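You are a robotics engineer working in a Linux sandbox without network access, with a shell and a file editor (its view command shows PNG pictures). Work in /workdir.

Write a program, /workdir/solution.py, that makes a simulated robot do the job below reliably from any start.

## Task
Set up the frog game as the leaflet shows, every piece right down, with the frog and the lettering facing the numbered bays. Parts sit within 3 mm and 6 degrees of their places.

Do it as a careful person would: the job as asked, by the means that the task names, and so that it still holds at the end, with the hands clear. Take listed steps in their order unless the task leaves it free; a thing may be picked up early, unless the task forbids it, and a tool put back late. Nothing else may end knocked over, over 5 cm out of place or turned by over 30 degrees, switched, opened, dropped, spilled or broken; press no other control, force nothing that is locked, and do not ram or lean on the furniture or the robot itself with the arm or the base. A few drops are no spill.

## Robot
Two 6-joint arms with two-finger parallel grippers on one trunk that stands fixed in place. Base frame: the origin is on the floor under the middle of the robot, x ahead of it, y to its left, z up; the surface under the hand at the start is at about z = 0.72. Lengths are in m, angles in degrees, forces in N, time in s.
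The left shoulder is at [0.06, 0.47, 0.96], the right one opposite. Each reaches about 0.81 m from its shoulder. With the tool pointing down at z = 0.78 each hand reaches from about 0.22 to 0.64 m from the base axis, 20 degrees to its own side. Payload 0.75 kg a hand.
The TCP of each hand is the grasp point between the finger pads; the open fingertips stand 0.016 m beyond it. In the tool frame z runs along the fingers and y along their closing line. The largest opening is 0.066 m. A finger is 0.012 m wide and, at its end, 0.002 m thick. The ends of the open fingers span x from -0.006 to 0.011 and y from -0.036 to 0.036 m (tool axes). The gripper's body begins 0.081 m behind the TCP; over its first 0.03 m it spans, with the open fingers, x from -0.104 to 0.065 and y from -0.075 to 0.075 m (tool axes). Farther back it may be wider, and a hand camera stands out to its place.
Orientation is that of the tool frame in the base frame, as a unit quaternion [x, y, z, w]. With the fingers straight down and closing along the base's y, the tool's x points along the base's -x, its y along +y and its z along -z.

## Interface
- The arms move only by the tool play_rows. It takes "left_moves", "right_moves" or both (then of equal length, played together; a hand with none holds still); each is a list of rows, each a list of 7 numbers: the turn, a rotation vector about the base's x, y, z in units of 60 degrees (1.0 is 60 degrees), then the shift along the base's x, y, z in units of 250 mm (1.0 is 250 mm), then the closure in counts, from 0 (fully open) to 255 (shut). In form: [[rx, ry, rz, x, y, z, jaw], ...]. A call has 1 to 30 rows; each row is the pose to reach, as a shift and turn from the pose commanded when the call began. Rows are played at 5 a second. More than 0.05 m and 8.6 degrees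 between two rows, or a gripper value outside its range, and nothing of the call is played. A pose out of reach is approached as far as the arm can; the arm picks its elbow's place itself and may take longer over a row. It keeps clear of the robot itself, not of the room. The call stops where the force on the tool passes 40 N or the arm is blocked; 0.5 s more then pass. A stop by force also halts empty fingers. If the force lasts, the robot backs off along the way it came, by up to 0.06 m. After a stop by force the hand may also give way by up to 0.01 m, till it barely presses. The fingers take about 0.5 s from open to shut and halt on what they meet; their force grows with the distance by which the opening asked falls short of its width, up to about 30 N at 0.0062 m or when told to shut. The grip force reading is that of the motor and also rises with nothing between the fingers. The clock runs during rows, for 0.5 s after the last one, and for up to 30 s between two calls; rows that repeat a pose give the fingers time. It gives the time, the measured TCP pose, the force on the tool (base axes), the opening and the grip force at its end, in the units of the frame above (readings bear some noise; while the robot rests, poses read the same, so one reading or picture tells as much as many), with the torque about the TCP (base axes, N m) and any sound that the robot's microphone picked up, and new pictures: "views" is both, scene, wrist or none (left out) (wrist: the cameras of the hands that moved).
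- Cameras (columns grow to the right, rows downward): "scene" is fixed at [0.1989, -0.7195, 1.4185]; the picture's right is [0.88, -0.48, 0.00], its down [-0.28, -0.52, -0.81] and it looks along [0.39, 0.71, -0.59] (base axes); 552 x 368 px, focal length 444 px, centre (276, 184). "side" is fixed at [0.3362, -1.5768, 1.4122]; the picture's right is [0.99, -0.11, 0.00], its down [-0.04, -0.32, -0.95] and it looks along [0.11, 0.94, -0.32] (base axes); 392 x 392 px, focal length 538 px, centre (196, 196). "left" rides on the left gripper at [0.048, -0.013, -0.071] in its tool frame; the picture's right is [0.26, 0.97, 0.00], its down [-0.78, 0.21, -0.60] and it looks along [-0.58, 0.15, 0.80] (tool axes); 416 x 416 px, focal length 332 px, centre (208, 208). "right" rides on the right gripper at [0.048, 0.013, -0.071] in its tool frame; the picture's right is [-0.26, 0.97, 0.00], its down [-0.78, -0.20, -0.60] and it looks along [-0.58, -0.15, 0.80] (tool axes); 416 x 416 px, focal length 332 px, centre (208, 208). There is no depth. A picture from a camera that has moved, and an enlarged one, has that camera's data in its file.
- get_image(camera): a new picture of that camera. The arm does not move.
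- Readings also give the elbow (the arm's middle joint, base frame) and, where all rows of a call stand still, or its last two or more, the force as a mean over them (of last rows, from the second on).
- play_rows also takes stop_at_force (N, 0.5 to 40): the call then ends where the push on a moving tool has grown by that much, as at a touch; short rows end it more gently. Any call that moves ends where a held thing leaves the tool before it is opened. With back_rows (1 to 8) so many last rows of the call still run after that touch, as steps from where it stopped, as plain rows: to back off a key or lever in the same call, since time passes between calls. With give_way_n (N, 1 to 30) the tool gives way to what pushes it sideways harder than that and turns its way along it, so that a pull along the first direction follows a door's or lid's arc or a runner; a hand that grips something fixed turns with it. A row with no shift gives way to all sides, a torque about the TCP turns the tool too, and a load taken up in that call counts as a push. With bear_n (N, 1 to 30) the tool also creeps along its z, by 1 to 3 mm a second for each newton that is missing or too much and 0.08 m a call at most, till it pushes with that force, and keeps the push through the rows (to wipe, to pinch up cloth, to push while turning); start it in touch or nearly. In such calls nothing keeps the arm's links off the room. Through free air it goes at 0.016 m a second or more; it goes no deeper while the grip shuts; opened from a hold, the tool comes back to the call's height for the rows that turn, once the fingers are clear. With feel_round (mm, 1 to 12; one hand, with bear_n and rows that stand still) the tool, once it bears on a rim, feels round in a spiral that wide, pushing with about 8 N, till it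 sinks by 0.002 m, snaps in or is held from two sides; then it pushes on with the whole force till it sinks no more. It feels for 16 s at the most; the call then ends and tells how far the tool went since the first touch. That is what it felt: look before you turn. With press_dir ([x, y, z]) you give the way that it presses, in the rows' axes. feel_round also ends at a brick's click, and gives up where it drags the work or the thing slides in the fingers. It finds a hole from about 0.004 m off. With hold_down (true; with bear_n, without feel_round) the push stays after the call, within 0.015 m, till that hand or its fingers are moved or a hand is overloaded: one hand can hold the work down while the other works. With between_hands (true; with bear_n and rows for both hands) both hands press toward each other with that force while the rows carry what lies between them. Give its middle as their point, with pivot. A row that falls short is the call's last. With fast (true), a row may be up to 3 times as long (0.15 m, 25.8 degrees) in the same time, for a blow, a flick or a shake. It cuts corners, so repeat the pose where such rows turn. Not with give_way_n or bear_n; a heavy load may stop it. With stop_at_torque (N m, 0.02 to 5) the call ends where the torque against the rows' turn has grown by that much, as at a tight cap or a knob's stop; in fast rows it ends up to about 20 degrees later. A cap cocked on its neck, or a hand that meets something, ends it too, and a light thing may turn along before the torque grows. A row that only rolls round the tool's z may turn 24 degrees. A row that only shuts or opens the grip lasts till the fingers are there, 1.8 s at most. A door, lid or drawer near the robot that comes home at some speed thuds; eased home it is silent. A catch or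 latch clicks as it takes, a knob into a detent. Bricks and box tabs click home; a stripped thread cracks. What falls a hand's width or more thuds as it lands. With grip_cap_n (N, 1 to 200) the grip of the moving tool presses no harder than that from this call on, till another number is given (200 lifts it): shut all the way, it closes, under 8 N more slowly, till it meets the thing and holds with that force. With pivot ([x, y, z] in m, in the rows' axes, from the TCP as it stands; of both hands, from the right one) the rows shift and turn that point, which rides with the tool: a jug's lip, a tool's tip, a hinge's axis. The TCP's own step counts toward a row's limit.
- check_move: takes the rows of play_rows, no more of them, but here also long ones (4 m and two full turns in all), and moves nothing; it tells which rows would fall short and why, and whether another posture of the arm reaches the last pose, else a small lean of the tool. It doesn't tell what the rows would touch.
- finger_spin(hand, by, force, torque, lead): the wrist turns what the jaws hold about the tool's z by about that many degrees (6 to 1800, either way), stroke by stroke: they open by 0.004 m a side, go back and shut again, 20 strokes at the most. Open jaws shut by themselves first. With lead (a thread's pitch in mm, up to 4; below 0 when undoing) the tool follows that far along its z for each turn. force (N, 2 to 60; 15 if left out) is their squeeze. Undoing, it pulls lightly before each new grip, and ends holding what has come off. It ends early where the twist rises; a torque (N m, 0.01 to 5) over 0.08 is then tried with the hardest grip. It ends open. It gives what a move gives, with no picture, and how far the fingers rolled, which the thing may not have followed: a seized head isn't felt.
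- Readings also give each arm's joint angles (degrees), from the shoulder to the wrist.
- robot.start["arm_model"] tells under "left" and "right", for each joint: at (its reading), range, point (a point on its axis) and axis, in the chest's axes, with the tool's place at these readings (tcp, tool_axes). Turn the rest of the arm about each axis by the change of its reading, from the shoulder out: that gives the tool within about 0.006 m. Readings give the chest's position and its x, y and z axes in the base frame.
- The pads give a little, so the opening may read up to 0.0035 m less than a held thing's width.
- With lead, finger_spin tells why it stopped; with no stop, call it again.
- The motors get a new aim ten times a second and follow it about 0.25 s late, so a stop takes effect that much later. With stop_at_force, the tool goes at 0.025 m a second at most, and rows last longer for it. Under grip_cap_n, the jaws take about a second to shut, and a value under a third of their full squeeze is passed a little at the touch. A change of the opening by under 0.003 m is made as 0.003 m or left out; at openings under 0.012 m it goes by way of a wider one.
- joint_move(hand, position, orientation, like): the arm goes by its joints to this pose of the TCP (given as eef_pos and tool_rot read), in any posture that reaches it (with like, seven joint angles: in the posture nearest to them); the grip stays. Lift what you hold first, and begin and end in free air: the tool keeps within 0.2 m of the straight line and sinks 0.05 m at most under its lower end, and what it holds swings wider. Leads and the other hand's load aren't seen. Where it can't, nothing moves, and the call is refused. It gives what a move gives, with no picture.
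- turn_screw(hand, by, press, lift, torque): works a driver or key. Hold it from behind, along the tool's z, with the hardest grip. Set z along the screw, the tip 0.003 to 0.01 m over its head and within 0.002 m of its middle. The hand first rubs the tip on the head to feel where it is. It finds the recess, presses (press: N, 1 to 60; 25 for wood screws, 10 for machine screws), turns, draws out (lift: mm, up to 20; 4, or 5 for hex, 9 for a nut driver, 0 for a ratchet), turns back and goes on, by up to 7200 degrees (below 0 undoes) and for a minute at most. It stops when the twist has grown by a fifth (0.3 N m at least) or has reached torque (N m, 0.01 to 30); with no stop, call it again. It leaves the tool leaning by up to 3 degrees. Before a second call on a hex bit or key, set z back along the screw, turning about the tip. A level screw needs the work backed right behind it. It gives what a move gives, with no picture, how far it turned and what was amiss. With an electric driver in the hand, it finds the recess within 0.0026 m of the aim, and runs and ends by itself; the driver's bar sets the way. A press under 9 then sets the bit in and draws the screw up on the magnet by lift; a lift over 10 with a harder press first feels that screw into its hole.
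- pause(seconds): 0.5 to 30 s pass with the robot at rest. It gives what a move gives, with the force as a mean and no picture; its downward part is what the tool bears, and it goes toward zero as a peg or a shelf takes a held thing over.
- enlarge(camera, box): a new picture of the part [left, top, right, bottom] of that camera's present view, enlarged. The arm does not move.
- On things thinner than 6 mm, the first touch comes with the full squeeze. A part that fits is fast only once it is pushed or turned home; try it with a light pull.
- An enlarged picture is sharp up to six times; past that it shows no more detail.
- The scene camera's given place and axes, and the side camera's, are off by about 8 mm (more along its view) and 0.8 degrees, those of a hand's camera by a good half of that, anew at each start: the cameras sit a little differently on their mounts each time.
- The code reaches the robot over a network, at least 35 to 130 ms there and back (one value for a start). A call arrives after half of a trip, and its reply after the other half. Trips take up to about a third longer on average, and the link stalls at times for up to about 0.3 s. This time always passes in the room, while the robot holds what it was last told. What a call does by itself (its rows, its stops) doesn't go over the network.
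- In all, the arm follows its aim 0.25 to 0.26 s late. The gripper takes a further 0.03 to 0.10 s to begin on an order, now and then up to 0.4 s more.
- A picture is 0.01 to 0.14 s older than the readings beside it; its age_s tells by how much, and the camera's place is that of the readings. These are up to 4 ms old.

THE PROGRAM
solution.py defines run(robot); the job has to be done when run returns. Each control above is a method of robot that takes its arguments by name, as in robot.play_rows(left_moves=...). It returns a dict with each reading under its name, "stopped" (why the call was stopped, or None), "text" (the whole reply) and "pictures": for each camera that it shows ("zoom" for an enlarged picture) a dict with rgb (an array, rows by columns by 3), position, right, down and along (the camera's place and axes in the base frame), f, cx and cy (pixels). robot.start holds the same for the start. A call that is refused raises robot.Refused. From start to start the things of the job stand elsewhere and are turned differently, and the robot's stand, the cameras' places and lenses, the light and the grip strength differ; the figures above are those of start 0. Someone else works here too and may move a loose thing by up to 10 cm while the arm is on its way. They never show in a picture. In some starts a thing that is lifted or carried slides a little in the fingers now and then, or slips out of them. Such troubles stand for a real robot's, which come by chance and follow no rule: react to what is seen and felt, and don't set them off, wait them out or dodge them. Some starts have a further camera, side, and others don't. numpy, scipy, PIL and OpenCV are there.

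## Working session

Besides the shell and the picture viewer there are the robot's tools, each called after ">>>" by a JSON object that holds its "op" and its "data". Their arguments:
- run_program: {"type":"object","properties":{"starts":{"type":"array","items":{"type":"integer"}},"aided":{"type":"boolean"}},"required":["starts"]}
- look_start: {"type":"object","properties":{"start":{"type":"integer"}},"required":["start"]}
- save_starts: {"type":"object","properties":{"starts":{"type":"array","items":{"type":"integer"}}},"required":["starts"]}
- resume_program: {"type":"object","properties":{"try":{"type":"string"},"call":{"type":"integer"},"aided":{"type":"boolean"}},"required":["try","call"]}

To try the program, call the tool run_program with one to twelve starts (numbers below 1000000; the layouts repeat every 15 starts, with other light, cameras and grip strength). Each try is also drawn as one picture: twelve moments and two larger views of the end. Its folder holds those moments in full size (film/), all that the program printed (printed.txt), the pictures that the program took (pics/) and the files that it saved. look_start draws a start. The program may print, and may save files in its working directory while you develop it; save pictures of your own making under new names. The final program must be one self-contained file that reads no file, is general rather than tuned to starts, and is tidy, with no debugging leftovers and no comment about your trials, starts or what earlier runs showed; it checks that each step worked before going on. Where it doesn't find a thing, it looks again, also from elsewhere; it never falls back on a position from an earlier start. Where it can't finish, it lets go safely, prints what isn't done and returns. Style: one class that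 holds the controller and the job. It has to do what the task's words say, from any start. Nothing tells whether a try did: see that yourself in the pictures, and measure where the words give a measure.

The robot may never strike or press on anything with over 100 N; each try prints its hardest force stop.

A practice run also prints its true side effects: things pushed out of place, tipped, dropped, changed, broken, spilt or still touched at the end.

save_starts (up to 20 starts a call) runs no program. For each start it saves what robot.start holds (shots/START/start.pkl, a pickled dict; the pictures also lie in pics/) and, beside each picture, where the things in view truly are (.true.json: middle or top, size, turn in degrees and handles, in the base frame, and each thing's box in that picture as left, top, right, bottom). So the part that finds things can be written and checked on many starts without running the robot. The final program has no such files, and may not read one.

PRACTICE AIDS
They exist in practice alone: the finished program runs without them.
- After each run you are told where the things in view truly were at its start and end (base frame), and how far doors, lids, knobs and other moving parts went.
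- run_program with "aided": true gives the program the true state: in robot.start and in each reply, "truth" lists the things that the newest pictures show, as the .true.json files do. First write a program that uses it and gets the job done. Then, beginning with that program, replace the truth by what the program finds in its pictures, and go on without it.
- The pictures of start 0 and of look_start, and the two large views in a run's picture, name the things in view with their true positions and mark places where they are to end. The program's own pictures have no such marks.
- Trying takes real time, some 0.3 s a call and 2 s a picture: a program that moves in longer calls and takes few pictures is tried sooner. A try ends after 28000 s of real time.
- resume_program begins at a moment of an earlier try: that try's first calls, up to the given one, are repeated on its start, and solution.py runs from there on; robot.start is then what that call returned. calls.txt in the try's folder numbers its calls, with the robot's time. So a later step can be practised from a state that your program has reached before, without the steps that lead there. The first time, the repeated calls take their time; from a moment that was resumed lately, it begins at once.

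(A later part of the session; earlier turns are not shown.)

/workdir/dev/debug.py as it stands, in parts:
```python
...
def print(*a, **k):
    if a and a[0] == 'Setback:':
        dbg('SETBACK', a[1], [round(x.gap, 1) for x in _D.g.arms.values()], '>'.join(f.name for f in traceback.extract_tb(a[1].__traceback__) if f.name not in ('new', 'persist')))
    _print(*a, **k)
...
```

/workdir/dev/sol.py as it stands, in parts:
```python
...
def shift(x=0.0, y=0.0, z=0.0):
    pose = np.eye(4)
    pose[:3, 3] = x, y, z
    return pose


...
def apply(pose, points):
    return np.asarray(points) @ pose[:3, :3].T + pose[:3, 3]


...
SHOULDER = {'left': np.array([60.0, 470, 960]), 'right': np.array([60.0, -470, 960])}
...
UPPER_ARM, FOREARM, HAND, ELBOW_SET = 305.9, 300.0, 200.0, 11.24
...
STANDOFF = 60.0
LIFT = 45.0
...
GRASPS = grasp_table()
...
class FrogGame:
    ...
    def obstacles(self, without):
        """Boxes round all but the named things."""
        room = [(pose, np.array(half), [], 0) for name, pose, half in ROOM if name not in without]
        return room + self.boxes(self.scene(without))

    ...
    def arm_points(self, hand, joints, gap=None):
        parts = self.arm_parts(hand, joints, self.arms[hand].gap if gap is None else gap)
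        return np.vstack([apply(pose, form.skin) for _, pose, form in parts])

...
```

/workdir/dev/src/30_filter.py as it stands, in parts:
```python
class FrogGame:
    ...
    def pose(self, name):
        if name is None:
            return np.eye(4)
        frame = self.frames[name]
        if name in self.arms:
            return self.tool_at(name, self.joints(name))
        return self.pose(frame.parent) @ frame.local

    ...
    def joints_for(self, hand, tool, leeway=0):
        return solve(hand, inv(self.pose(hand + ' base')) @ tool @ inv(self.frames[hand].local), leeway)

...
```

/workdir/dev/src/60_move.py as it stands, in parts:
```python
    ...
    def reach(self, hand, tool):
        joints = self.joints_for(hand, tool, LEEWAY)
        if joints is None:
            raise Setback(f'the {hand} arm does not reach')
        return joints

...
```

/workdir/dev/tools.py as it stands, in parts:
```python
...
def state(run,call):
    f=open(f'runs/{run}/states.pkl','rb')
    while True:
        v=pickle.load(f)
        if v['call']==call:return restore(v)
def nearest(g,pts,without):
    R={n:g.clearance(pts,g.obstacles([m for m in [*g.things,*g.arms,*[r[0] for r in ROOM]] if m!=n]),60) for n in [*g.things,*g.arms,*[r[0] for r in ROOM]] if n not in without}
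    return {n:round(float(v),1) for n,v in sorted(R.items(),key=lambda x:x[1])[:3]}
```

```bash
cd /workdir; cat dev/src/70_handle.py
```

```text
    # --------------------------------------------------------------------- handling

    def confirm(self, hand, name):
        """Looks at a thing and what it rides on, and breaks off if it has been moved."""
        before, root = self.pose(name), self.root(name)
        points = self.landmarks(name)
        view = self.picture(hand, np.vstack([points, points.mean(0) + circle(8) * 45]))
        seen = self.observe(view, hand, root)
        if seen and root != name and self.observe(view, hand, name) is False and self.is_loose(name):
            self.lose(name)
        if seen is False or name not in self.known or norm((self.pose(name) - before)[:3, 3]) > 8:
            raise Setback(f'the {name} is not where it was')

    def close_in(self, hand, name, grip):
        """Brings the open fingers round a thing, watching that it stays, and shuts them."""
        def tool(back):
            return self.pose(name) @ grip.tool @ shift(z=-back)

        arm = self.arms[hand]
        self.failures[hand, id(grip)] += 1
        self.make_way(hand, self.line(hand, tool(STANDOFF), tool(0), 200))
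        self.travel(hand, self.reach(hand, tool(STANDOFF)), gap=grip.opening)
        self.confirm(hand, name)
        arm.grip, arm.engaged = grip, True
        self.glide(hand, tool(STANDOFF - 20))
        self.confirm(hand, name)
        self.settle(hand, tool(0))
        if name in PACKED and abs(self.pose(name)[2, 1]) > 0.95 and not self.held(OTHER[hand]):
            # The fingertips touch down beside a part that lies flat.
            self.follow(hand, self.commands(hand, self.line(hand, self.pose(hand), shift(z=-2) @ tool(0), 5)))
        if grip.width:
            self.set_gap(hand, 0, 5)
            if arm.gap < grip.width / 4 and name in self.pending() and name != self.held(OTHER[hand]):
                self.lose(name)
            if not max(0.9 * grip.width - 1.6, 0.6) < arm.gap < grip.width + 3 + 6 * (grip.rough or name == 'case'):
                raise Setback(f'the fingers did not close on the {name} as they should')
        self.failures[hand, id(grip)] -= 1

    def let_go(self, hand):
        """Opens the fingers and draws them back the way they came."""
        arm = self.arms[hand]
        self.relax(hand)
        self.set_gap(hand, arm.grip.opening)
        arm.engaged = False
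        ways = [self.pose(hand) @ shift(z=-STANDOFF * share) for share in (1, 0.8, 0.6, 0.4)]
        self.glide(hand, next((tool for tool in ways if self.joints_for(hand, tool, LEEWAY) is not None), ways[-1]), 40)

    def draw_in(self, hand):
        """Drags a heavy part along the table till the elbow is bent enough to lift it."""
        start = self.pose(hand)
        bend = LADEN_BEND + 10 * norm(start[:2, 2])
        inward = unit(SHOULDER[hand] - apply(start, [0, 0, -HAND]))[:2]
        for _ in range(4):
            if self.joints(hand)[2] > bend:
                break
            ways = (shift(*inward * far, 3) @ start for far in range(5, 200, 5))
            tool = next(tool for tool in ways if self.reach(hand, tool)[2] > bend + 4)
            self.play(hand, self.commands(hand, self.line(hand, self.pose(hand), tool, 15)))

    def clasp(self, hand, name, grip):
        """Grips a part, which from then on rides with the hand."""
        root = self.root(name)
        self.close_in(hand, name, grip)
        # The pads square the part up; along them it stays as it stood.
        askew = log(inv(self.pose(hand)) @ self.pose(name) @ grip.tool) * [0, 1, 0, 1, 0, 1]
        into = adjoint(grip.tool)
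        cov = into @ spread(4 if grip.rough else 1.5, (1, 0.6, 1)) @ into.T
        if root == 'frog':
            self.draw_in(hand)
        self.loosen(root, spread((0, 0, 1), (2, 2, 0)))
        self.assume(name, hand, exp(askew) @ inv(grip.tool), cov)
        self.lost.pop(name, None)
        self.tries = 0

    def take(self, hand, name, grip):
        """Grips a part and lifts it clear."""
        base, seat = self.frames[name].parent, self.frames[name].local
        self.clasp(hand, name, grip)
        start = self.pose(hand)
        self.glide(hand, shift(z=PEG + 3) @ start, 8)
        # What lay on its side may swing down in a rough grasp.
        hangs = (grip.rough or name == 'frog') and abs(self.pose(name)[2, 2]) < 0.6
        self.glide(hand, shift(z=LIFT - PEG + 30 * hangs) @ self.pose(hand))
        if base and (self.pose(hand) - start)[2, 3] < PEG + 8:
            self.glide(hand, start, 10)
            self.failures[hand, id(grip)] += 1
            self.assume(name, base, seat, spread(4, 3))
            raise Setback(f'the {name} does not come free')
        self.arms[hand].engaged = False
        if hangs:
            self.check_hold(hand, name)

    def hand_over(self, giver, name, way):
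        """Passes the held part to the other hand."""
        if way.cost == np.inf:
            raise Setback(f'the other hand cannot take the {name}')
        self.travel(OTHER[giver], REST, False)
        self.travel(giver, way.joints)
        self.check_hold(giver, name)
        self.clasp(OTHER[giver], name, way.grip)
        self.let_go(giver)
        self.arms[OTHER[giver]].engaged = False
        self.travel(giver, REST, False)

    def surroundings(self, name, base):
        """Points on a part, and round it on the base below."""
        points = self.landmarks(name)
        below = np.vstack([points[:10], points.mean(0) + circle(10) * 55])
        below[:, 2] = self.pose(base)[2, 3] if base else TABLE
        return np.vstack([points, below])

    def watch(self, hand, name, base, earlier):
        """Has the other hand look, from a new side, at a part and the base under it."""
        viewer, points = OTHER[hand], self.surroundings(name, base)
        form = SHAPES[kind(name)]
        size = norm(form.half)
        if not any(self.face(viewer, points, (190 + size, far + size), (low, 60), earlier, [name], form.paint)
                   for far, low in ((320, 22), (560, 15))):
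            return None
        earlier.append(self.joints(viewer))
        view = self.picture(viewer, points)
        if base and self.observe(view, viewer, base) is False:
            raise Setback(f'the {base} is not where it was')
        seen = self.observe(view, viewer, name)
        return self.find_swung(view, hand, name) if seen is False else seen

    def find_swung(self, view, hand, name):
        """Seeks a part that has swung between the pads."""
        pinch, camera = self.pose(hand) @ shift(z=TIP - 4), self.pose(OTHER[hand] + ' camera')
        poses = [pinch @ turn('y', angle) @ inv(pinch) @ self.pose(name) for angle in range(-84, 85, 12)]
        fits = [self.align(view, camera, pose, self.members(name), self.slack(name) + spread(3, 4)) for pose in poses]
        fit, pose = max(zip(fits, poses), key=lambda trial: trial[0].matched)
        if fit.score < 0.65:
            return False
        self.assume(name, hand, inv(self.pose(hand)) @ pose @ exp(fit.twist), self.slack(name) + spread(2, 3))
        return self.observe(view, OTHER[hand], name)

    def check_hold(self, hand, name):
        """Looks how a part sits in the fingers, and breaks off if it has swung."""
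        before, earlier = self.frames[name].local, []
        for _ in range(4):
            seen = self.watch(hand, name, None, earlier)
            if seen:
                break
        if seen is False or np.degrees(norm(log(inv(before) @ self.frames[name].local)[:3])) > 12:
            raise Setback(f'the {name} has turned in the fingers')

    def work_in(self, hand, name, goal, entry):
        """Lowers a part into its seat, circling a little so that it finds its way in."""
        point, against = goal[:3, 3], np.zeros(2)
        steps, tool = self.wrist_steps(hand, point), goal @ inv(self.frames[name].local)

        def height():
            return self.pose(name)[2, 3] - point[2]

        def press(top, bottom, radius, rows):
            drift = (self.pose(hand) - tool)[:2, 3]
            against[:] -= unit(drift) * np.clip(norm(drift) - 1, 0, 3)
            path = [self.reach(hand, shift(*against, top + (bottom - top) * share) @ tool) for share in eased(rows)]
            commands = self.commands(hand, path)
            commands[:, 3:] = (path + self.neutral(hand) - self.joints(hand))[:, 3:]
            phase = np.arange(rows) * 2 * np.pi / 7
            circling = np.c_[np.cos(phase), np.sin(phase), 0.4 * np.sin(phase * 0.62)] * radius
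            circling *= ramp(np.minimum(np.arange(rows) + 1, np.arange(rows)[::-1]), 0, 4)[:, None]
            self.follow(hand, commands + circling @ steps.T, 2)

        aim = entry - 5
        press(height(), aim, 1.5, 24)
        for radius in (3, 4.5):
            if height() > entry - 3:
                press(aim, aim - 1, radius, 28)
                aim -= 1
        if height() > entry - 3:
            return
        press(aim, -1.5, 1.5, 24)
        for depth in (1.5, 4.5):
            if height() > 0.8:
                press(-depth, -depth - 3, 2.5, 18)

    def glance(self, hand, name, base):
        """Looks at a part and the base under it with both cameras, from where they are.

        Tells whether they agree with its being there."""
        self.loosen(name, self.slack(name) / 100)
        seen = []
        for viewer in (OTHER[hand], hand):
            view = self.picture(viewer, self.surroundings(name, base))
            self.observe(view, viewer, base)
            seen.append(self.observe(view, viewer, name))
        return True in seen or False not in seen

    def doubt(self, name, other):
        """The standard deviation of a thing's place as seen from another, in its worst direction."""
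        matrix = self.relative(name, other)[3:]
        return np.sqrt(np.linalg.eigvalsh(matrix @ self.cov @ matrix.T)[-1])

    def seat(self, hand, name, base, seat):
        """Carries the held part over its seat, lines it up by sight and puts it in."""
        def tool(lift):
            # A side board comes down a little way off the back board.
            away = shift(x=-0.5 * (lift - entry - 4) * (kind(name) == 'side'))
            return shift(z=lift) @ self.pose(base) @ seat @ away @ inv(self.frames[name].local)

        entry, earlier, sighted = 12 if name == 'wheel' else PEG, [], False
        self.make_way(hand, self.line(hand, tool(LIFT), tool(0), 200))
        self.travel(hand, self.reach(hand, tool(LIFT)))
        self.arms[hand].engaged = True
        self.loosen(name, self.slack(name) / 50)
        for _ in range(7):
            seen = self.watch(hand, name, base, earlier)
            if seen is False:
                self.loosen(name, self.slack(name))
            if seen:
                self.glide(hand, tool(entry + (10 if sighted else 16)))
                if sighted and self.glance(hand, name, base) and self.doubt(name, base) < 1.1:
                    break
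            sighted = sighted or seen
        else:
            raise Setback(f'cannot make out how the {name} sits in the fingers')
        self.settle(hand, tool(entry + 4))
        self.work_in(hand, name, self.pose(base) @ seat, entry)
        self.loosen(base, spread((0, 0, 0.2), (0.5, 0.5, 0)))
        seen = self.glance(hand, name, base)
        miss = (self.pose(name) - self.pose(base) @ seat)[:3, 3]
        if not seen or norm(miss[:2]) > 3.5 or miss[2] > entry / 3:
            raise Setback(f'the {name} did not go in')
        self.assume(name, base, seat, SEATED[kind(name)] + spread(0.5, (0.3, 0.3, 1.5)))
        self.let_go(hand)
        if not self.glance(hand, name, base) or not self.sits(name, base, seat):
            self.loosen(name, self.slack(name))
            self.inspect(hand, name, 3)
            if not self.sits(name, base, seat):
                raise Setback(f'the {name} is not right down')

    def sits(self, name, base, seat):
        miss = (self.frames[name].local - seat)[:3, 3]
        return self.frames[name].parent == base and norm(miss[:2]) < 3 and miss[2] < 2

    def stand(self, hand, name, pose):
        """Sets the held part down on the table."""
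        def tool(lift):
            return shift(z=lift) @ pose @ inv(self.frames[name].local)

        self.make_way(hand, self.line(hand, tool(LIFT), tool(0), 200))
        self.travel(hand, self.reach(hand, tool(LIFT)))
        if self.tries < 2:
            self.check_hold(hand, name)
        self.arms[hand].engaged = True
        self.glide(hand, tool(8), 30 if self.tries < 2 else 10)
        self.follow(hand, self.commands(hand, self.line(hand, self.pose(hand), tool(-3), 5)))
        self.assume(name, None, pose, spread((0.05, 0.05, 4), (3, 3, 0.2)) if pose[2, 2] > 0.99 else spread(4, 3))
        self.let_go(hand)

    def nudge(self, name):
        """Pushes a fallen part along, after which it has to be found again."""
        push = self.best_nudge(name)
        if push.cost == np.inf:
            raise Setback(f'cannot get at the {name}')
        self.close_in(push.hand, name, push.grip)
        self.glide(push.hand, push.move @ self.pose(push.hand), 20)
        self.lose(name)
        self.lost[name] = (push.move @ self.pose(name))[:3, 3]
        self.let_go(push.hand)

    def slide(self, stroke):
        """Pulls or pushes a base along the table."""
        hand, base = stroke.hand, stroke.base
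        self.travel(OTHER[hand], REST, False)
        self.close_in(hand, stroke.member, stroke.grip)
        start = self.pose(base)
        self.homes.setdefault(base, start)
        self.failures[hand, id(stroke.handle)] += 0.5
        if not stroke.grip.width:
            self.glide(hand, self.pose(hand) @ shift(z=PUSH_GAP - 6), 20)
        tool = self.pose(hand)
        way = (stroke.move @ tool - tool)[:3, 3]
        path = self.line(hand, tool, shift(*unit(way) * (2 if stroke.grip.width else 6)) @ stroke.move @ tool, 25)
        path = np.pad(path, ((4, 5), (0, 0)), 'edge')
        # The arm leans into the drag and lifts a little; else it would press the base down.
        drag = TABLE_FRICTION * self.weight(base) * (unit(way) + [0, 0, 0.3])
        leads = [give(hand, joints, drag * min(row / 8, 1)) for row, joints in enumerate(path)]
        self.play(hand, self.commands(hand, path) + leads)
        moved = self.pose(hand) @ inv(tool) @ start
        self.assume(base, None, upright(*moved[:2, 3], TABLE, yaw_of(moved)) @ STANCES[base][0],
                    spread((0.05, 0.05, 8), (15, 15, 0.2)))
        self.let_go(hand)
        if not self.observe(self.picture(hand), hand, base):
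            self.inspect(self.viewer(base), base, 1)
        if (self.pose(base) @ inv(start) @ tool - tool)[:3, 3] @ way > 0.5 * way @ way:
            self.failures[hand, id(stroke.handle)] -= 0.5
```

```bash
cd /workdir; cat dev/src/80_job.py
```

```text
    # ---------------------------------------------------------------------- the job

    def viewer(self, name):
        """The free hand that is nearest to a thing."""
        return min(self.arms, key=lambda hand: (bool(self.held(hand)),
                                                norm(self.pose(name)[:3, 3] - SHOULDER[hand])))

    def withdraw(self):
        for hand in sorted(self.arms, key=lambda hand: not self.route(hand, REST, 30)):
            self.travel(hand, REST, False)

    def survey(self):
        """Finds everything, and calibrates both arms on the holes in the case's deck."""
        self.withdraw()
        self.seek(['case'])
        for hand in ('right', 'left'):
            self.inspect(hand, 'case', 5)
            self.travel(hand, REST, False)
        others = ['block', 'rack', 'frog', 'wheel']
        self.seek(others)
        for name in others:
            self.inspect(self.viewer(name), name, 1)
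        if self.overhang(self.pose('frog')[:3, 3], 'block') < 0:
            self.attach('frog', 'block')
        # Of two like parts, the one with the farther seat goes in first.
        self.order.sort(key=lambda name: (list(GRASPS).index(kind(name)), -norm(
            (self.pose('case') @ SEATS[name])[:3, 3] - SHOULDER[self.viewer(name)])))

    def pending(self):
        return [name for name in self.order if name not in self.done]

    def bring_nearer(self, name, least):
        """Slides the case or the part's holder where that gains enough; tells whether it did."""
        batch = [part for part in self.pending() if ('board' in part) == ('board' in name)]
        holder, strokes = self.root(name), []
        if self.pick_options(name) or holder == 'case':
            strokes.append(self.best_stroke('case', self.remoteness('case', batch)))
        if holder in ('rack', 'block'):
            riders = [part for part in batch if self.root(part) == holder]
            strokes.append(self.best_stroke(holder, self.remoteness(holder, riders)))
        stroke = max(strokes, key=lambda stroke: stroke.gain, default=Record(gain=0))
        if stroke.gain > least:
            self.slide(stroke)
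        return stroke.gain > least

    def make_room(self, name):
        """Slides away a base that keeps the hand from a part, or the case from its best place, if any."""
        needs = {}
        if self.pick_options(name):
            measure = self.remoteness('case', [name])
            wanted = {holder: self.best_stroke('case', measure, self.family(holder)) for holder in ('block', 'rack')}
            holder = max(wanted, key=lambda holder: wanted[holder].gain)
            if wanted[holder].gain:
                needs[holder] = apply(wanted[holder].move @ self.pose('case'), SHAPES['case'].skin)
        else:
            for base in BASES:
                for _, hand, grip in self.pick_options(name, self.family(base))[:base != self.root(name)]:
                    skin = self.arm_points(hand, self.reach(hand, self.pose(name) @ grip.tool), grip.opening)
                    needs[base] = skin[self.gaps(skin, self.obstacles([name, 'table', *self.arms]), 14) < 14]
        for base, points in needs.items():
            def in_the_way(poses):
                gaps = [box_distance(apply(inv(pose), points)[:, :2], SHAPES[base].half[:2]) for pose in poses]
                return norm(np.maximum(30 - np.array(gaps), 0), 4, axis=1) / 5

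            stroke = self.best_stroke(base, in_the_way)
            if stroke.gain:
                self.slide(stroke)
                return True
        return False

    def rearrange(self, name):
        """Tries poses of the bases at random, and slides one towards the first that helps with a part."""
        places, from_table = [('case', SEATS[name])], []
        if self.is_loose(name):
            places += self.free_sockets(name)
            from_table = [(grip.cost, hand, grip) for hand, grip in product(self.arms, GRASPS[kind(name)])
                          if suits_table(name, grip)]

        def prospects():
            options = self.pick_options(name)
            return bool(options) + any(self.best_transfer(name, from_table or options, *place).cost < 20
                                       for place in places)

        now = prospects()
        bases = [base for base in BASES if now < 2 and base in (self.root(name), *dict(places))]
        for size, base in product(np.linspace(0.3, 1, 100), bases):
            frame, start = self.frames[base], self.pose(base)
            x, y, yaw = self.random.normal(size=3) * [90, 90, 40] * size
            goal = frame.local = start @ upright(x, y, 0, yaw)
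            crowd = self.obstacles([*self.family(base), 'table', *self.arms])
            helps = self.clearance(apply(goal, SHAPES[base].skin), crowd) > 20 and prospects() > now
            frame.local = start
            stroke = helps and self.best_return(base, goal)
            if stroke:
                self.slide(stroke)
                return True
        return False

    def put_down(self, name, way):
        if way.cost == np.inf:
            raise Setback(f'there is no place for the {name}')
        if way.base:
            self.seat(way.hand, name, way.base, way.seat)
        else:
            self.stand(way.hand, name, way.seat)

    def fetch(self, name):
        """Takes a part, or else does something that makes it easier to take or to seat."""
        self.inspect(self.viewer(name), self.root(name), 1)
        if self.is_loose(name) and self.root(name) != name:
            self.inspect(self.viewer(name), name, 1)
        options = self.pick_options(name)
        direct = self.best_transfer(name, options, 'case', SEATS[name])
        if options and direct.cost == np.inf and 'board' in name and self.is_loose(name):
            _, hand, grip = min(options, key=lambda option: option[0] + 5 * option[2].rough)
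            return self.take(hand, name, grip)
        if direct.cost > AWKWARD and self.bring_nearer(name, 9):
            return
        if options and direct.cost > max(AWKWARD, options[0][0] + 3):
            stopover = self.best_stopover(name, options)
            if stopover.gain > 3 and (stopover.later < AWKWARD or direct.cost == np.inf):
                self.take(stopover.hand, name, stopover.grip)
                return self.put_down(name, stopover)
        if direct.cost < np.inf:
            return self.take(direct.hand, name, direct.grip)
        if self.bring_nearer(name, 2) or self.make_room(name) or self.rearrange(name):
            return
        if not self.is_loose(name):
            raise Setback(f'no grasp takes the {name} to its seat')
        self.nudge(name)
        self.take_stock()

    def advance(self, name):
        """Does the next thing that brings a part nearer to its seat."""
        hand = self.frames[name].parent
        if hand not in self.arms:
            return self.fetch(name)
        options = self.pick_options(name)
        way = self.best_transfer(name, options, 'case', SEATS[name])
        self.tries += 1
        if way.cost == np.inf or self.tries % 6 > 3:
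            stopover = self.best_stopover(name, options)
            if stopover.cost == np.inf and 'board' in name:
                return self.hand_over(hand, name, self.best_handover(hand, name))
            return self.put_down(name, stopover)
        self.seat(hand, name, 'case', way.seat)
        self.done.add(name)

    def set_up(self):
        while self.pending() and self.moves[self.pending()[0]] < 24:
            self.moves[self.pending()[0]] += 1
            self.advance(self.pending()[0])
        if not self.pending():
            self.persist(self.tidy_up, 4)
            self.back_off()
            self.review()

    def review(self):
        """Looks the game over from both sides; what has left its seat is to be done again."""
        points = np.vstack([self.landmarks(name)[:5] for name in SEATS])
        sightings = {name: [] for name in SEATS}
        for hand in self.arms:
            self.travel(OTHER[hand], REST, False)
            if self.face(hand, points, (340, 480), (40, 70), ignore=SEATS):
                view = self.picture(hand)
                for name in SEATS if self.observe(view, hand, 'case') else ():
                    sightings[name].append(self.observe(view, hand, name) or self.observe(
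                        self.picture(hand, self.landmarks(name)), hand, name))
        for name in SEATS:
            if sightings[name] == [False, False]:
                self.lose(name)
            elif (self.frames[name].local - SEATS[name])[2, 3] > 2.5:
                self.done.remove(name)
        if self.pending():
            raise Setback('out of place: ' + ', '.join(self.pending()))

    def put_back(self, base, home):
        """Slides a base one stroke on its way to where it stood; tells whether it did."""
        error = inv(home) @ self.pose(base)
        if abs(yaw_of(error)) < 18 and norm(error[:2, 3]) < 30:
            return False
        self.inspect(self.viewer(base), base, 1)
        stroke = self.best_return(base, home)
        if stroke:
            self.slide(stroke)
        return bool(stroke)

    def tidy_up(self):
        """Puts back what was pulled into reach."""
        for base, home in [*reversed(self.homes.items())] * 2:
            for _ in range(6):
                if not self.put_back(base, home):
                    break

    def back_off(self):
        """Gets the hands clear of whatever they were at, keeping what they still hold."""
        for hand, arm in self.arms.items():
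            name = self.held(hand)
            if name:
                self.relax(hand)
                if arm.gap < arm.grip.width / 4:
                    self.lose(name)
            if arm.engaged and self.held(hand):
                arm.engaged = False
                self.glide(hand, shift(z=LIFT - PEG) @ self.pose(hand), 15)
            elif arm.engaged:
                self.let_go(hand)

    def take_stock(self):
        """Looks anew at the things still needed, and seeks those that are gone."""
        laden = any(self.held(hand) for hand in self.arms)
        for name in dict.fromkeys(['case', *([] if laden else map(self.root, self.pending()))]):
            if name not in self.known:
                self.seek([name])
                self.inspect(self.viewer(name), name, 3)
            self.inspect(self.viewer(name), self.root(name), 1)

    def persist(self, step, tries, *recovery):
        """Repeats a step till it runs through, recovering in between; tells whether it did."""
        for attempt in range(tries):
            try:
                for action in (self.back_off, *(recovery if attempt else ()), step):
                    action()
                return True
            except (Setback, self.robot.Refused) as trouble:
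                print('Setback:', trouble)
        return False

    def put_aside(self):
        for name in filter(None, map(self.held, self.arms)):
            self.put_down(name, self.best_stopover(name, self.pick_options(name)))

    def clear_hands(self):
        """Lowers what is still held on to whatever lies below, lets go and withdraws."""
        for hand in filter(self.held, self.arms):
            name = self.held(hand)
            obstacles = self.obstacles([hand, name])
            skin = np.vstack([self.arm_points(hand, self.joints(hand)), self.landmarks(name)])
            drop = next(drop for drop in range(0, 900, 3) if self.clearance(skin - [0, 0, drop], obstacles) < 5)
            self.glide(hand, shift(z=-drop) @ self.pose(hand))
            self.attach(name, None)
            self.let_go(hand)
        self.withdraw()

    def run(self):
        if self.persist(self.survey, 4):
            self.persist(self.set_up, 14, self.take_stock)
        if self.pending() and self.persist(self.put_aside, 3):
            self.persist(self.tidy_up, 4)
        self.persist(self.clear_hands, 4)
        print('Not done: ' + ', '.join(self.pending()) if self.pending() else 'The game is set up.')


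def run(robot):
    FrogGame(robot).run()
```

View /workdir/runs/047_start365/film.png

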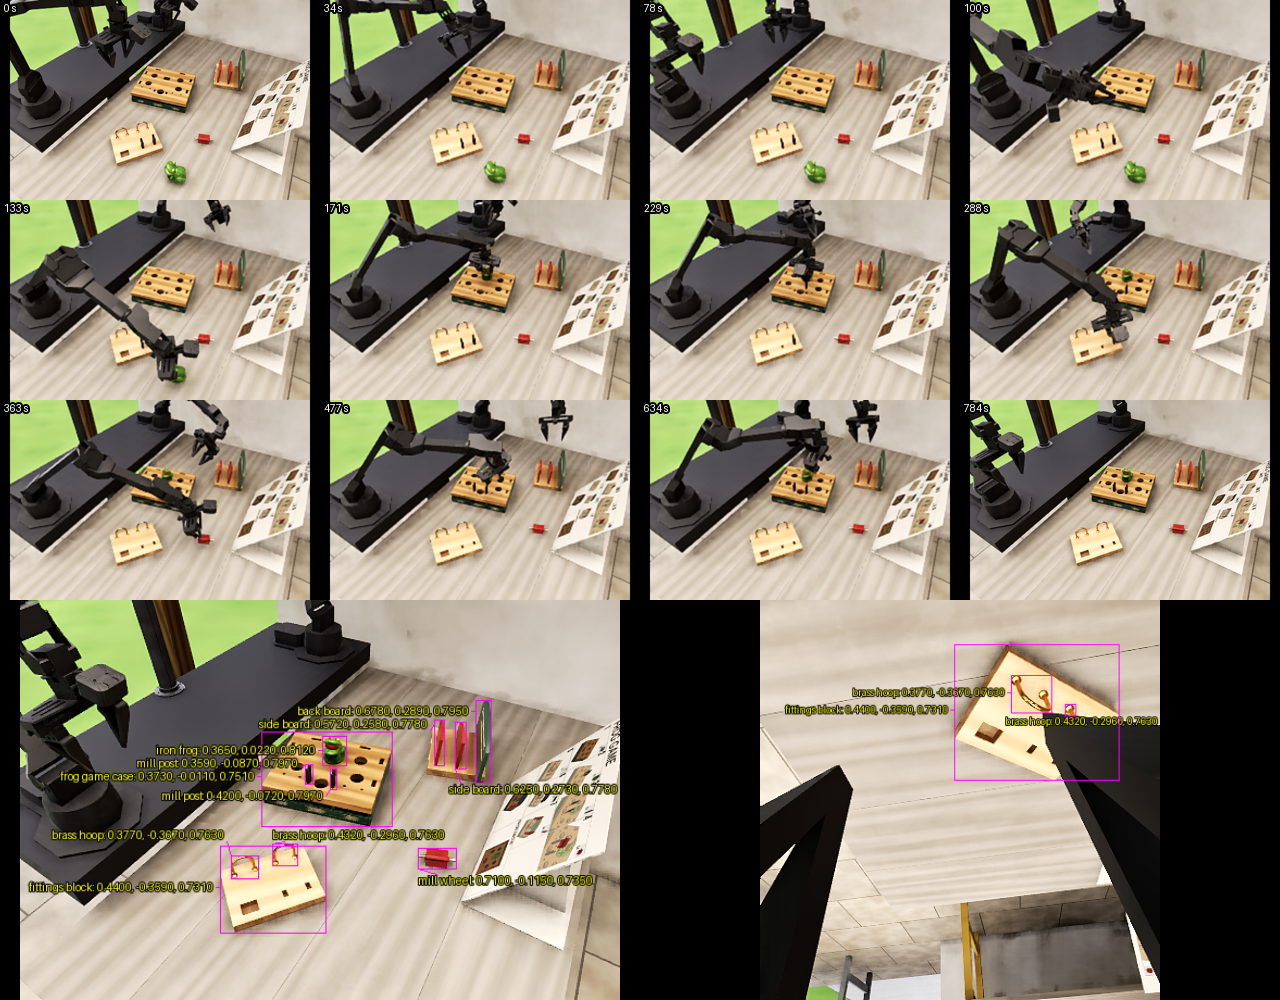

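```bash
cd /workdir; sed -n 150,371p dev/src/20_models.py
```

```text
          'back': spread((0.8, 0.1, 0.2), 0.3), 'side': spread((0.8, 0.1, 0.3), 0.3)}

# Parts of the table to look at in turn.
SURVEY = [(450, -20), (520, -280), (520, 330), (680, -250), (330, -150), (450, 40), (660, 50),
          (500, -450), (330, 300), (700, 330)]

BASES = ('case', 'block', 'rack')


def kind(name):
    return name.split()[0]


# ------------------------------------------------------------------------ the robot

SHOULDER = {'left': np.array([60.0, 470, 960]), 'right': np.array([60.0, -470, 960])}
MIRROR = {'left': np.array([-1, 1, 1, -1, 1, -1]), 'right': np.ones(6)}
OTHER = {'left': 'right', 'right': 'left'}
UPPER_ARM, FOREARM, HAND, ELBOW_SET = 305.9, 300.0, 200.0, 11.24
LOWEST = np.array([-25, -75, 38, -160, 15, -166])
HIGHEST = np.array([125, 67, 160, 160, 117, 166])
LEEWAY = 8.0
REST = np.array([5.0, -45, 125, 0, 90, 0])
# A step of the joints that raises the tool.
HOIST = np.array([0.0, -9, 0, 0, 7, 0])
# The share of a row that one degree of each joint takes at the most.
PACE = np.array([0.33, 0.33, 0.22, 0.14, 0.14, 0.14])
# Degrees that a joint gives to one newton, for each millimetre that a degree of it moves the tool.
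SOFTNESS = np.array([0.03, 0.014, 0.018, 0.05, 0.08, 0.05])
OPEN = 66.0
TIP = 16.0
BERTH = 25.0
SPARE = 16.0
STANDOFF = 60.0
LIFT = 45.0
PUSH_GAP = 16.0
AWKWARD = 7.5
SPAN = 550.0
LADEN_BEND = 60.0

FINGER = shape([convex([(x * half, y, z) for half, ys, z in
                        ((6, (0, 2.5), TIP), (28, (5, 27), -54), (28, (5, 27), -81))
                        for x in BOTH for y in ys], 'black')], step=6)
# The fingertips may come right down on what a part lies on.
FINGER.skin[:, 2] = np.minimum(FINGER.skin[:, 2], TIP - 6)
PALM = shape([box((-25, 25), (-75, 75), (-112, -81), 'black'),
              box((-60, 35), (-36, 36), (-215, -112), 'black'),
              box((-104, -55), (-25, 25), (-155, -102), 'black'),
              box((42, 66), (-26, 26), (-112, -69), 'black')], step=14)
LIMB = shape([box((-32, 32), (-38, 38), (0, FOREARM), 'black')], step=35)
STAND_EDGE = 188.0
STAND = shape([box((-250, 172), (-650, 650), (TABLE, 848), 'black'),
               box((172, STAND_EDGE), (-650, 650), (802, 835), 'black')], step=200)
ROOM = [('table', shift(500, 0, TABLE - 53), (900, 900, 50)),
        ('leaflet', shift(900, 20, 860), (170, 150, 140)),
        ('mast', shift(-250, 0, 1300), (210, 200, 600)),
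        ('wall', shift(-350, 0, 1000), (100, 900, 900)),
        ('wall', shift(500, 760, 1000), (900, 100, 900)),
        ('wall', shift(500, -800, 1000), (900, 100, 900))]


def links(hand, joints):
    """The frames of the six joints, and last that of the tool, seen from the shoulder."""
    a = joints * MIRROR[hand]
    elbow = turn('y', ELBOW_SET) @ shift(z=UPPER_ARM) @ turn('y', a[2] - ELBOW_SET)
    frames = [turn('z', a[0])]
    for step in (turn('y', a[1]), elbow, shift(z=FOREARM) @ turn('z', a[3]),
                 turn('y', a[4]), turn('z', a[5]), shift(z=HAND)):
        frames.append(frames[-1] @ step)
    return frames


def joint_twists(hand, joints, base):
    """The twist that one degree of each joint makes, with the shoulder at this pose."""
    twists = [adjoint(base @ frame)[:, axis] for frame, axis in zip(links(hand, joints), (2, 1, 1, 2, 1, 2))]
    return np.transpose(twists) * np.radians(MIRROR[hand])


def give(hand, joints, force):
    """How far the joints' commands have to lead for the tool to exert this force."""
    tool = links(hand, joints)[-1][:3, 3]
    return force @ joint_twists(hand, joints, shift(*-tool))[3:] * SOFTNESS


def read_joints(hand, reply):
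    """The joint readings, refined by the tool's position, which is rounded more finely."""
    joints = np.delete(reply[hand + '_joint angles'], 2)
    tool = links(hand, joints)[-1][:3, 3]
    rest = np.array(reply[hand + '_eef_pos']) * 1000 - SHOULDER[hand] - tool
    return joints + np.linalg.pinv(joint_twists(hand, joints, shift(*-tool))[3:]) @ rest


def strides(hand, path):
    """The share of a full row that each step of a joint path takes."""
    tools = [links(hand, joints)[-1] for joints in path]
    twists = np.array([log(inv(a) @ b) for a, b in zip(tools, tools[1:])])
    return np.max([np.degrees(norm(twists[:, :3], axis=1)) / 8.6, norm(twists[:, 3:], axis=1) / 50,
                   np.abs(np.diff(path, axis=0)).max(1) / 9], axis=0)


def solve(hand, tool, leeway):
    """The joints for a tool pose seen from the shoulder, or None beyond easy reach."""
    wrist = tool[:3, 3] - HAND * tool[:3, 2]
    far = norm(wrist)
    if not 100 < far < UPPER_ARM + FOREARM:
        return None
    swing = np.degrees(np.arctan2(wrist[1], wrist[0]))
    inner = np.arccos((UPPER_ARM ** 2 + far ** 2 - FOREARM ** 2) / (2 * UPPER_ARM * far))
    lean = np.degrees(np.arccos(wrist[2] / far) - inner)
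    bend = np.degrees(np.arccos((far ** 2 - UPPER_ARM ** 2 - FOREARM ** 2)
                                / (2 * UPPER_ARM * FOREARM)))
    rest = (turn('z', swing) @ turn('y', lean + bend)).T @ tool
    twists = np.degrees([np.arctan2(rest[1, 2], rest[0, 2]), np.arccos(np.clip(rest[2, 2], -1, 1)),
                         np.arctan2(rest[2, 1], -rest[2, 0])])
    joints = np.array([swing, lean - ELBOW_SET, bend + ELBOW_SET, *twists]) * MIRROR[hand]
    return joints if np.maximum(LOWEST - joints, joints - HIGHEST).max() < leeway else None


def grasp(pad, yaw, lean, width, cost=0.0, depth=7.0, frame=np.eye(4), rough=False, erect=None):
    """Tool poses in a thing's frame, with the fingertips this deep beyond the pad point.

    A rough grasp only serves to shift a thing about; erect ties it to a thing that is or is not upright."""
    tool = frame @ upright(*pad, yaw) @ turn('y', 180 - lean) @ shift(z=depth - TIP)
    return [Record(tool=tool @ turn('z', roll), width=width, cost=cost + (lean / 25) ** 2, rough=rough,
                   erect=erect, opening=min(OPEN, width + SPARE) if width else 0) for roll in (0, 180)]


def flat_depth(lean):
    """The depth that puts the fingertips just over what a flat part lies on."""
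    return (3.2 - 6 * abs(np.sin(np.radians(lean)))) / np.cos(np.radians(lean))


def grasp_table():
    table = {kind(name): [] for name in SEATS}
    upper_jaw, head = shift(0, -19, 58.7) @ turn('x', 47.4), shift(0, -26, 53.4) @ turn('x', 38)
    for lean in range(-70, 71, 10):
        table['frog'] += grasp((0, min(0.13 * lean, 0), 28.5 + max(-0.1 * lean, 0.03 * lean)), 90, lean, 41, depth=0)
        table['post'] += grasp((0, 0, 26), 0, lean, 8) + grasp((0, 0, 33), 90, lean, 22, 1.5)
        table['hoop'] += grasp((0, 0, 25), 90, lean, 50, 1, 10)
        for side in BOTH if abs(lean) <= 60 else ():
            # The pads lie along the bow, so that it cannot roll between them.
            bow = np.radians(np.clip(20 + side * lean, 5, 90))
            table['hoop'] += grasp((21 * side * np.cos(bow), 0, 31 + 21 * np.sin(bow)), 0, lean, 6,
                                   2 * (side * lean < -25), 13)
        for depth in (1, 8):
            cost = 13 - depth / 2 - (lean / 25) ** 2
            table['frog'] += grasp((0, 0, 13), 0, lean, 16.3, cost, depth, upper_jaw, True, True)
        for depth in (12, 19):
            table['frog'] += grasp((0, 0, 0), 0, lean, 39, 9 - depth / 3 - (lean / 25) ** 2, depth, head, True)
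        for yaw, width in ((0, 24), (90, 32)):
            table['frog'] += grasp((0, 0, 9), yaw, lean, width, 2, 4, turn('x', 180), True)
        for yaw, width in ((0, 8), (90, 22)):
            table['post'] += grasp((0, 0, -6), yaw, lean, width, 3, 7, turn('x', 180), True)
        for side in BOTH if abs(lean) <= 50 else ():
            depth, flat = flat_depth(lean), turn('x', 90 * side)
            table['post'] += grasp((0, 30 * side, 0), 90, lean, 22, 3, depth, flat)
            for y, width in ((10, 22), (-8, 14)):
                table['post'] += grasp((0, y * side, 0), 90, lean, width, 4, depth, flat, True, False)
            table['hoop'] += grasp((0, 23 * side, -0.7), 90, lean, 50, 3, depth, flat)
            for bow in range(0, 181, 45):
                pad = apply(shift(0, 31 * side, -0.7) @ turn('z', bow * side), [21.6, 0, 0])
                table['hoop'] += grasp(pad, 90 + bow * side, lean, 6, 9, depth, flat, True, False)
            if lean > -40:
                table['side'] += grasp((-73, 22 * side, 0), 10 * side, lean, 45, 7, depth, flat, True)
            for end in BOTH if side * lean >= 0 else ():
                y = -side * (9 if lean else 11)
                table['back'] += grasp((70 * end, y, 0), 90, lean, 28, 3 if lean else 5, depth, flat, True)
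                table['side'] += grasp((45 * end, y, 0), 90, lean, 24, 3 if lean else 5, depth, flat, True)
        for roll in range(0, 360, 90):
            table['wheel'] += grasp((0, 0, 13), 0, lean, 30, 0, 11, turn('x', roll))
            if abs(lean) < 40:
                table['wheel'] += grasp((0, 0, 16), 0, lean, 2.3, 4, 6, turn('x', roll + 45))
        for x, z in ((0, 108), (-50 * np.sign(lean), 104)):
            table['back'] += grasp((x, 0, z), 0, lean, 9, abs(x) / 15, 14)
        for x, z in ((5, 60), (50, 70) if lean < 0 else (-40, 44)):
            table['side'] += grasp((x, 0, z), 0, lean, 9, abs(x) / 20, 14)
    return {name: [grip for grip in grips if box_distance(
        apply(grip.tool, PALM.skin) - SHAPES[name].centre, SHAPES[name].half).min() > 3]
        for name, grips in table.items()}


def suits_table(name, grip):
    """Whether a grasp can take a part that rests on the table."""
    tips = [(6 * x, grip.opening / 2 * y, TIP) for x, y in product(BOTH, BOTH)]
    tools = [stance @ grip.tool for stance in STANCES[kind(name)]]
    return any(tool[2, 2] < -0.3 and apply(tool, tips)[:, 2].min() > -3 for tool in tools)


def handle_table():
    """For each thing, places at which it slides a base along: pinched, or pushed when shut."""
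    def pinch(pad, yaw, most, width, cost, depth=7):
        return Record(pad=np.array(pad), inward=None, grips=[
            grip for lean in range(-most, most + 1, 15) for grip in grasp(pad, yaw, lean, width, cost, depth)])

    webs = [(0, -102, 0, 35)] + [web for side in BOTH for web in (
        (117 * side, -25, 90, 46), (113 * side, 45, 90, 54), (76 * side, 10, 6.5 * side, 39))]
    table = {'case': [pinch((x, y, -3), yaw, 30, width, 0, 10) for x, y, yaw, width in webs],
             'side': [pinch((x, 0, 25), 0, 45, 9, 0) for x in (-55, 0, 55)],
             'post': [pinch((0, 0, 16), yaw, 60, width, 1) for yaw, width in ((0, 8), (90, 22))],
             'hoop': [pinch((0, 0, 14), 90, 60, 50, 2)],
             'rack': [], 'block': []}
    for name, yaw, along in product(BASES, (0, 90, 180, 270), (-0.8, -0.4, 0, 0.4, 0.8)):
        half, inward = SHAPES[name].half, turn('z', yaw)[:3, 0]
        pad = apply(turn('z', yaw), [-1, along, 0]) * half - [0, 0, 0.8 * half[2]]
        slants = [*product([0], (25, 35, 45, 55)), *product(() if name == 'case' else (-65, -35, 35, 65), (40, 55))]
        table[name].append(Record(pad=pad, inward=inward, grips=[
            grip for skew, lean in slants
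            for grip in grasp(pad - inward * abs(skew) / 20, yaw + skew, lean, 0, 2 + abs(skew) / 30, -PUSH_GAP)]))
    return table


GRASPS = grasp_table()
HANDLES = handle_table()
DRAGS = [Record(tool=grip.tool @ shift(z=8) @ turn('x', skew) @ shift(z=-5), width=grip.width, rough=True,
                erect=None, cost=grip.cost / 2 + abs(skew) / 5, opening=min(OPEN, grip.opening + abs(skew) / 3))
         for grip in GRASPS['frog'] for skew in (-30, -15, 0, 15, 30)]
# Turns of a part that make no difference in its seat.
TWINS = {name: [turn('z', yaw) @ turn('x', roll)
                for yaw in ((0, 180) if name in SYMMETRIC else (0,))
                for roll in (range(0, 360, 15) if name == 'wheel' else (0,))] for name in GRASPS}
```

```bash
cd /workdir; cat dev/tools.py; cat dev/src/10_geom.py | sed -n 1,70p
```

```text
import sys;sys.path.insert(0,'dev')
import build;open('dev/sol.py','w').write(build.source())
from sol import *
import sol,pickle,time
from show import mont
np.set_printoptions(suppress=True,linewidth=170,precision=2)
U=np.r_[[57.3]*3,1,1,1]
def game(s=0):
    return FrogGame(Record(Refused=OSError,start=pickle.load(open(f'shots/{s}/start.pkl','rb'))))
def draw(g,view,cam,pose,members,sc=2,im=None,scene=None):
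    if im is None: im=cv2.resize(view.rgb.clip(0,255).astype('u1'),None,fx=sc,fy=sc,interpolation=cv2.INTER_CUBIC)
    o=g.outline(view,cam,pose,members,g.scene([n for n,_ in members]) if scene is None else scene)
    if len(o.points):
        px,n,_=g.edge_rows(view,o,inv(cam)@pose);d=find_edges(view,px,n,o.paints,3)
        for p,e in zip(px,d): cv2.circle(im,tuple((((p+.5)*sc-.5)*8).astype(int)),9,(0,255,255) if abs(e)<1.5 else (255,0,255),-1,cv2.LINE_AA,3)
    return im
LAY=pickle.load(open('tmp/layouts.pkl','rb'))
def layout(g,k):
    L=LAY[k];get=lambda n:[t for t in L if n in t['name']]
    P=lambda t,z:upright(t['centre'][0]*1000,t['centre'][1]*1000,720+z,t['yaw'])
    Z=spread(.01,.01)
    g.assume('case',None,P(get('case')[0],62),Z);g.assume('frog',None,P(get('iron')[0],15+8*(k==13))@shift(y=6),Z);g.assume('wheel',None,P(get('wheel')[0],15),Z)
    g.assume('rack',None,P(get('back')[0],23)@shift(y=-55),Z)
    if get('block'):B=P(get('block')[0],23)
    else:
        H=[P(t,23) for t in get('hoop')];B=min(H,key=lambda h:(inv(H[0])@h)[0,3])@shift(45,45)
    g.assume('block',None,B,Z)
    for n,(p,l) in PACKED.items():g.assume(n,p,l,Z)
def views(run):
    f=open(f'runs/{run}/views.pkl','rb')
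    while True:
        try: yield pickle.load(f)
        except EOFError: return
def restore(v):
    g=FrogGame.__new__(FrogGame);g.__dict__.update(pickle.loads(pickle.dumps(v['state'])));return g
def state(run,call):
    f=open(f'runs/{run}/states.pkl','rb')
    while True:
        v=pickle.load(f)
        if v['call']==call:return restore(v)
def nearest(g,pts,without):
    R={n:g.clearance(pts,g.obstacles([m for m in [*g.things,*g.arms,*[r[0] for r in ROOM]] if m!=n]),60) for n in [*g.things,*g.arms,*[r[0] for r in ROOM]] if n not in without}
    return {n:round(float(v),1) for n,v in sorted(R.items(),key=lambda x:x[1])[:3]}
"""Sets up the frog game with two soft arms, guided by their hand cameras.

One Kalman filter holds the arms' calibration and the pose of every thing. It is fed by
fitting the things' outlines to pictures; while one hand works, the other one watches.
Lengths are in millimetres and angles in degrees, but a twist is (radians, millimetres).
"""
from collections import Counter
from itertools import islice, product
from types import SimpleNamespace as Record

import cv2
import numpy as np
from numpy.linalg import norm
from scipy.ndimage import binary_dilation, grey_closing, white_tophat
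from scipy.spatial import ConvexHull
from scipy.spatial.transform import Rotation

# Raised where a step does not go as planned; the job then looks again and starts it anew.
Setback = RuntimeError


# ---------------------------------------------------------------------------- poses

def shift(x=0.0, y=0.0, z=0.0):
    pose = np.eye(4)
    pose[:3, 3] = x, y, z
    return pose


def turn(axis, angle):
    i, j = {'x': (1, 2), 'y': (2, 0), 'z': (0, 1)}[axis]
    pose = np.eye(4)
    pose[i, i] = pose[j, j] = np.cos(np.radians(angle))
    pose[j, i] = np.sin(np.radians(angle))
    pose[i, j] = -pose[j, i]
    return pose


def upright(x, y, z, yaw=0.0):
    return shift(x, y, z) @ turn('z', yaw)


def yaw_of(pose):
    return np.degrees(np.arctan2(pose[1, 0], pose[0, 0]))


def wrap(angle):
    return (angle + 180) % 360 - 180


def inv(pose):
    back = np.eye(4)
    back[:3, :3] = pose[:3, :3].T
    back[:3, 3] = -pose[:3, 3] @ pose[:3, :3]
    return back


def apply(pose, points):
    return np.asarray(points) @ pose[:3, :3].T + pose[:3, 3]


def unit(vectors):
    return vectors / (norm(vectors, axis=-1, keepdims=True) + 1e-12)


def exp(twist):
    pose = shift(*twist[3:])
    pose[:3, :3] = Rotation.from_rotvec(twist[:3]).as_matrix()
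    return pose
```

```bash
cd /workdir; cat > tmp/a.py <<'E'
import sys;sys.path.insert(0,'dev')
from tools import *
g=state('047_start365',265)
p=g.pose('wheel');print(p)
ob=g.obstacles(['wheel',*g.arms])
for hand in g.arms:
  for grip in GRASPS['wheel']:
    tool=p@grip.tool
    if tool[2,2]>-0.1: continue
    tools=[tool, tool @ shift(z=-STANDOFF), shift(z=LIFT) @ tool]
    J=[g.joints_for(hand,t) for t in tools]
    w=norm(apply(tool,[0,0,-HAND])-SHOULDER[hand])
    if w<600 and hand=='right' and tool[2,2]<-0.3:
        j=g.reach(hand,tool)
        print(hand,grip.width,round(grip.cost,1),tool[:3,2],round(w),[x is not None for x in J],j.round(0),nearest(g,g.arm_points(hand,j,grip.opening),['wheel',*g.arms]))
E
OMP_NUM_THREADS=1 python3 tmp/a.py | cut -c1-220; grep -n "def joints_for" -A22 dev/src/60_move.py dev/src/30_filter.py | cut -c1-170
```

```text
dev/src/30_filter.py:65:    def joints_for(self, hand, tool, leeway=0):
dev/src/30_filter.py-66-        return solve(hand, inv(self.pose(hand + ' base')) @ tool @ inv(self.frames[hand].local), leeway)
dev/src/30_filter.py-67-
dev/src/30_filter.py-68-    def sensitivity(self, name):
dev/src/30_filter.py-69-        """How a frame moves, as a twist in the base frame, with the filter's state."""
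dev/src/30_filter.py-70-        matrix = np.zeros((6, len(self.cov)))
dev/src/30_filter.py-71-        while name is not None:
dev/src/30_filter.py-72-            matrix[:, self.frames[name].slot] = adjoint(self.pose(name))
dev/src/30_filter.py-73-            if name in self.arms:
dev/src/30_filter.py-74-                matrix[:, self.arms[name].slot] = joint_twists(name, self.joints(name), self.pose(name + ' base'))
dev/src/30_filter.py-75-            name = self.frames[name].parent
dev/src/30_filter.py-76-        return matrix
dev/src/30_filter.py-77-
dev/src/30_filter.py-78-    def relative(self, name, other):
dev/src/30_filter.py-79-        """The same, in the frame's own axes and as seen from another frame."""
dev/src/30_filter.py-80-        return adjoint(inv(self.pose(name))) @ (self.sensitivity(name) - self.sensitivity(other))
dev/src/30_filter.py-81-
dev/src/30_filter.py-82-    def correct(self, matrix, information, pull):
dev/src/30_filter.py-83-        """The Kalman update for a measurement of matrix @ state, in information form."""
dev/src/30_filter.py-84-        cross = self.cov @ matrix.T
dev/src/30_filter.py-85-        gain = cross @ np.linalg.inv(np.eye(6) + information @ matrix @ cross)
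dev/src/30_filter.py-86-        change = gain @ pull
dev/src/30_filter.py-87-        self.cov = self.cov - gain @ information @ cross.TTraceback (most recent call last):
  File "/workdir/tmp/a.py", line 3, in <module>
    g=state('047_start365',265)
  File "/workdir/dev/tools.py", line 39, in state
    v=pickle.load(f)
EOFError: Ran out of input
```

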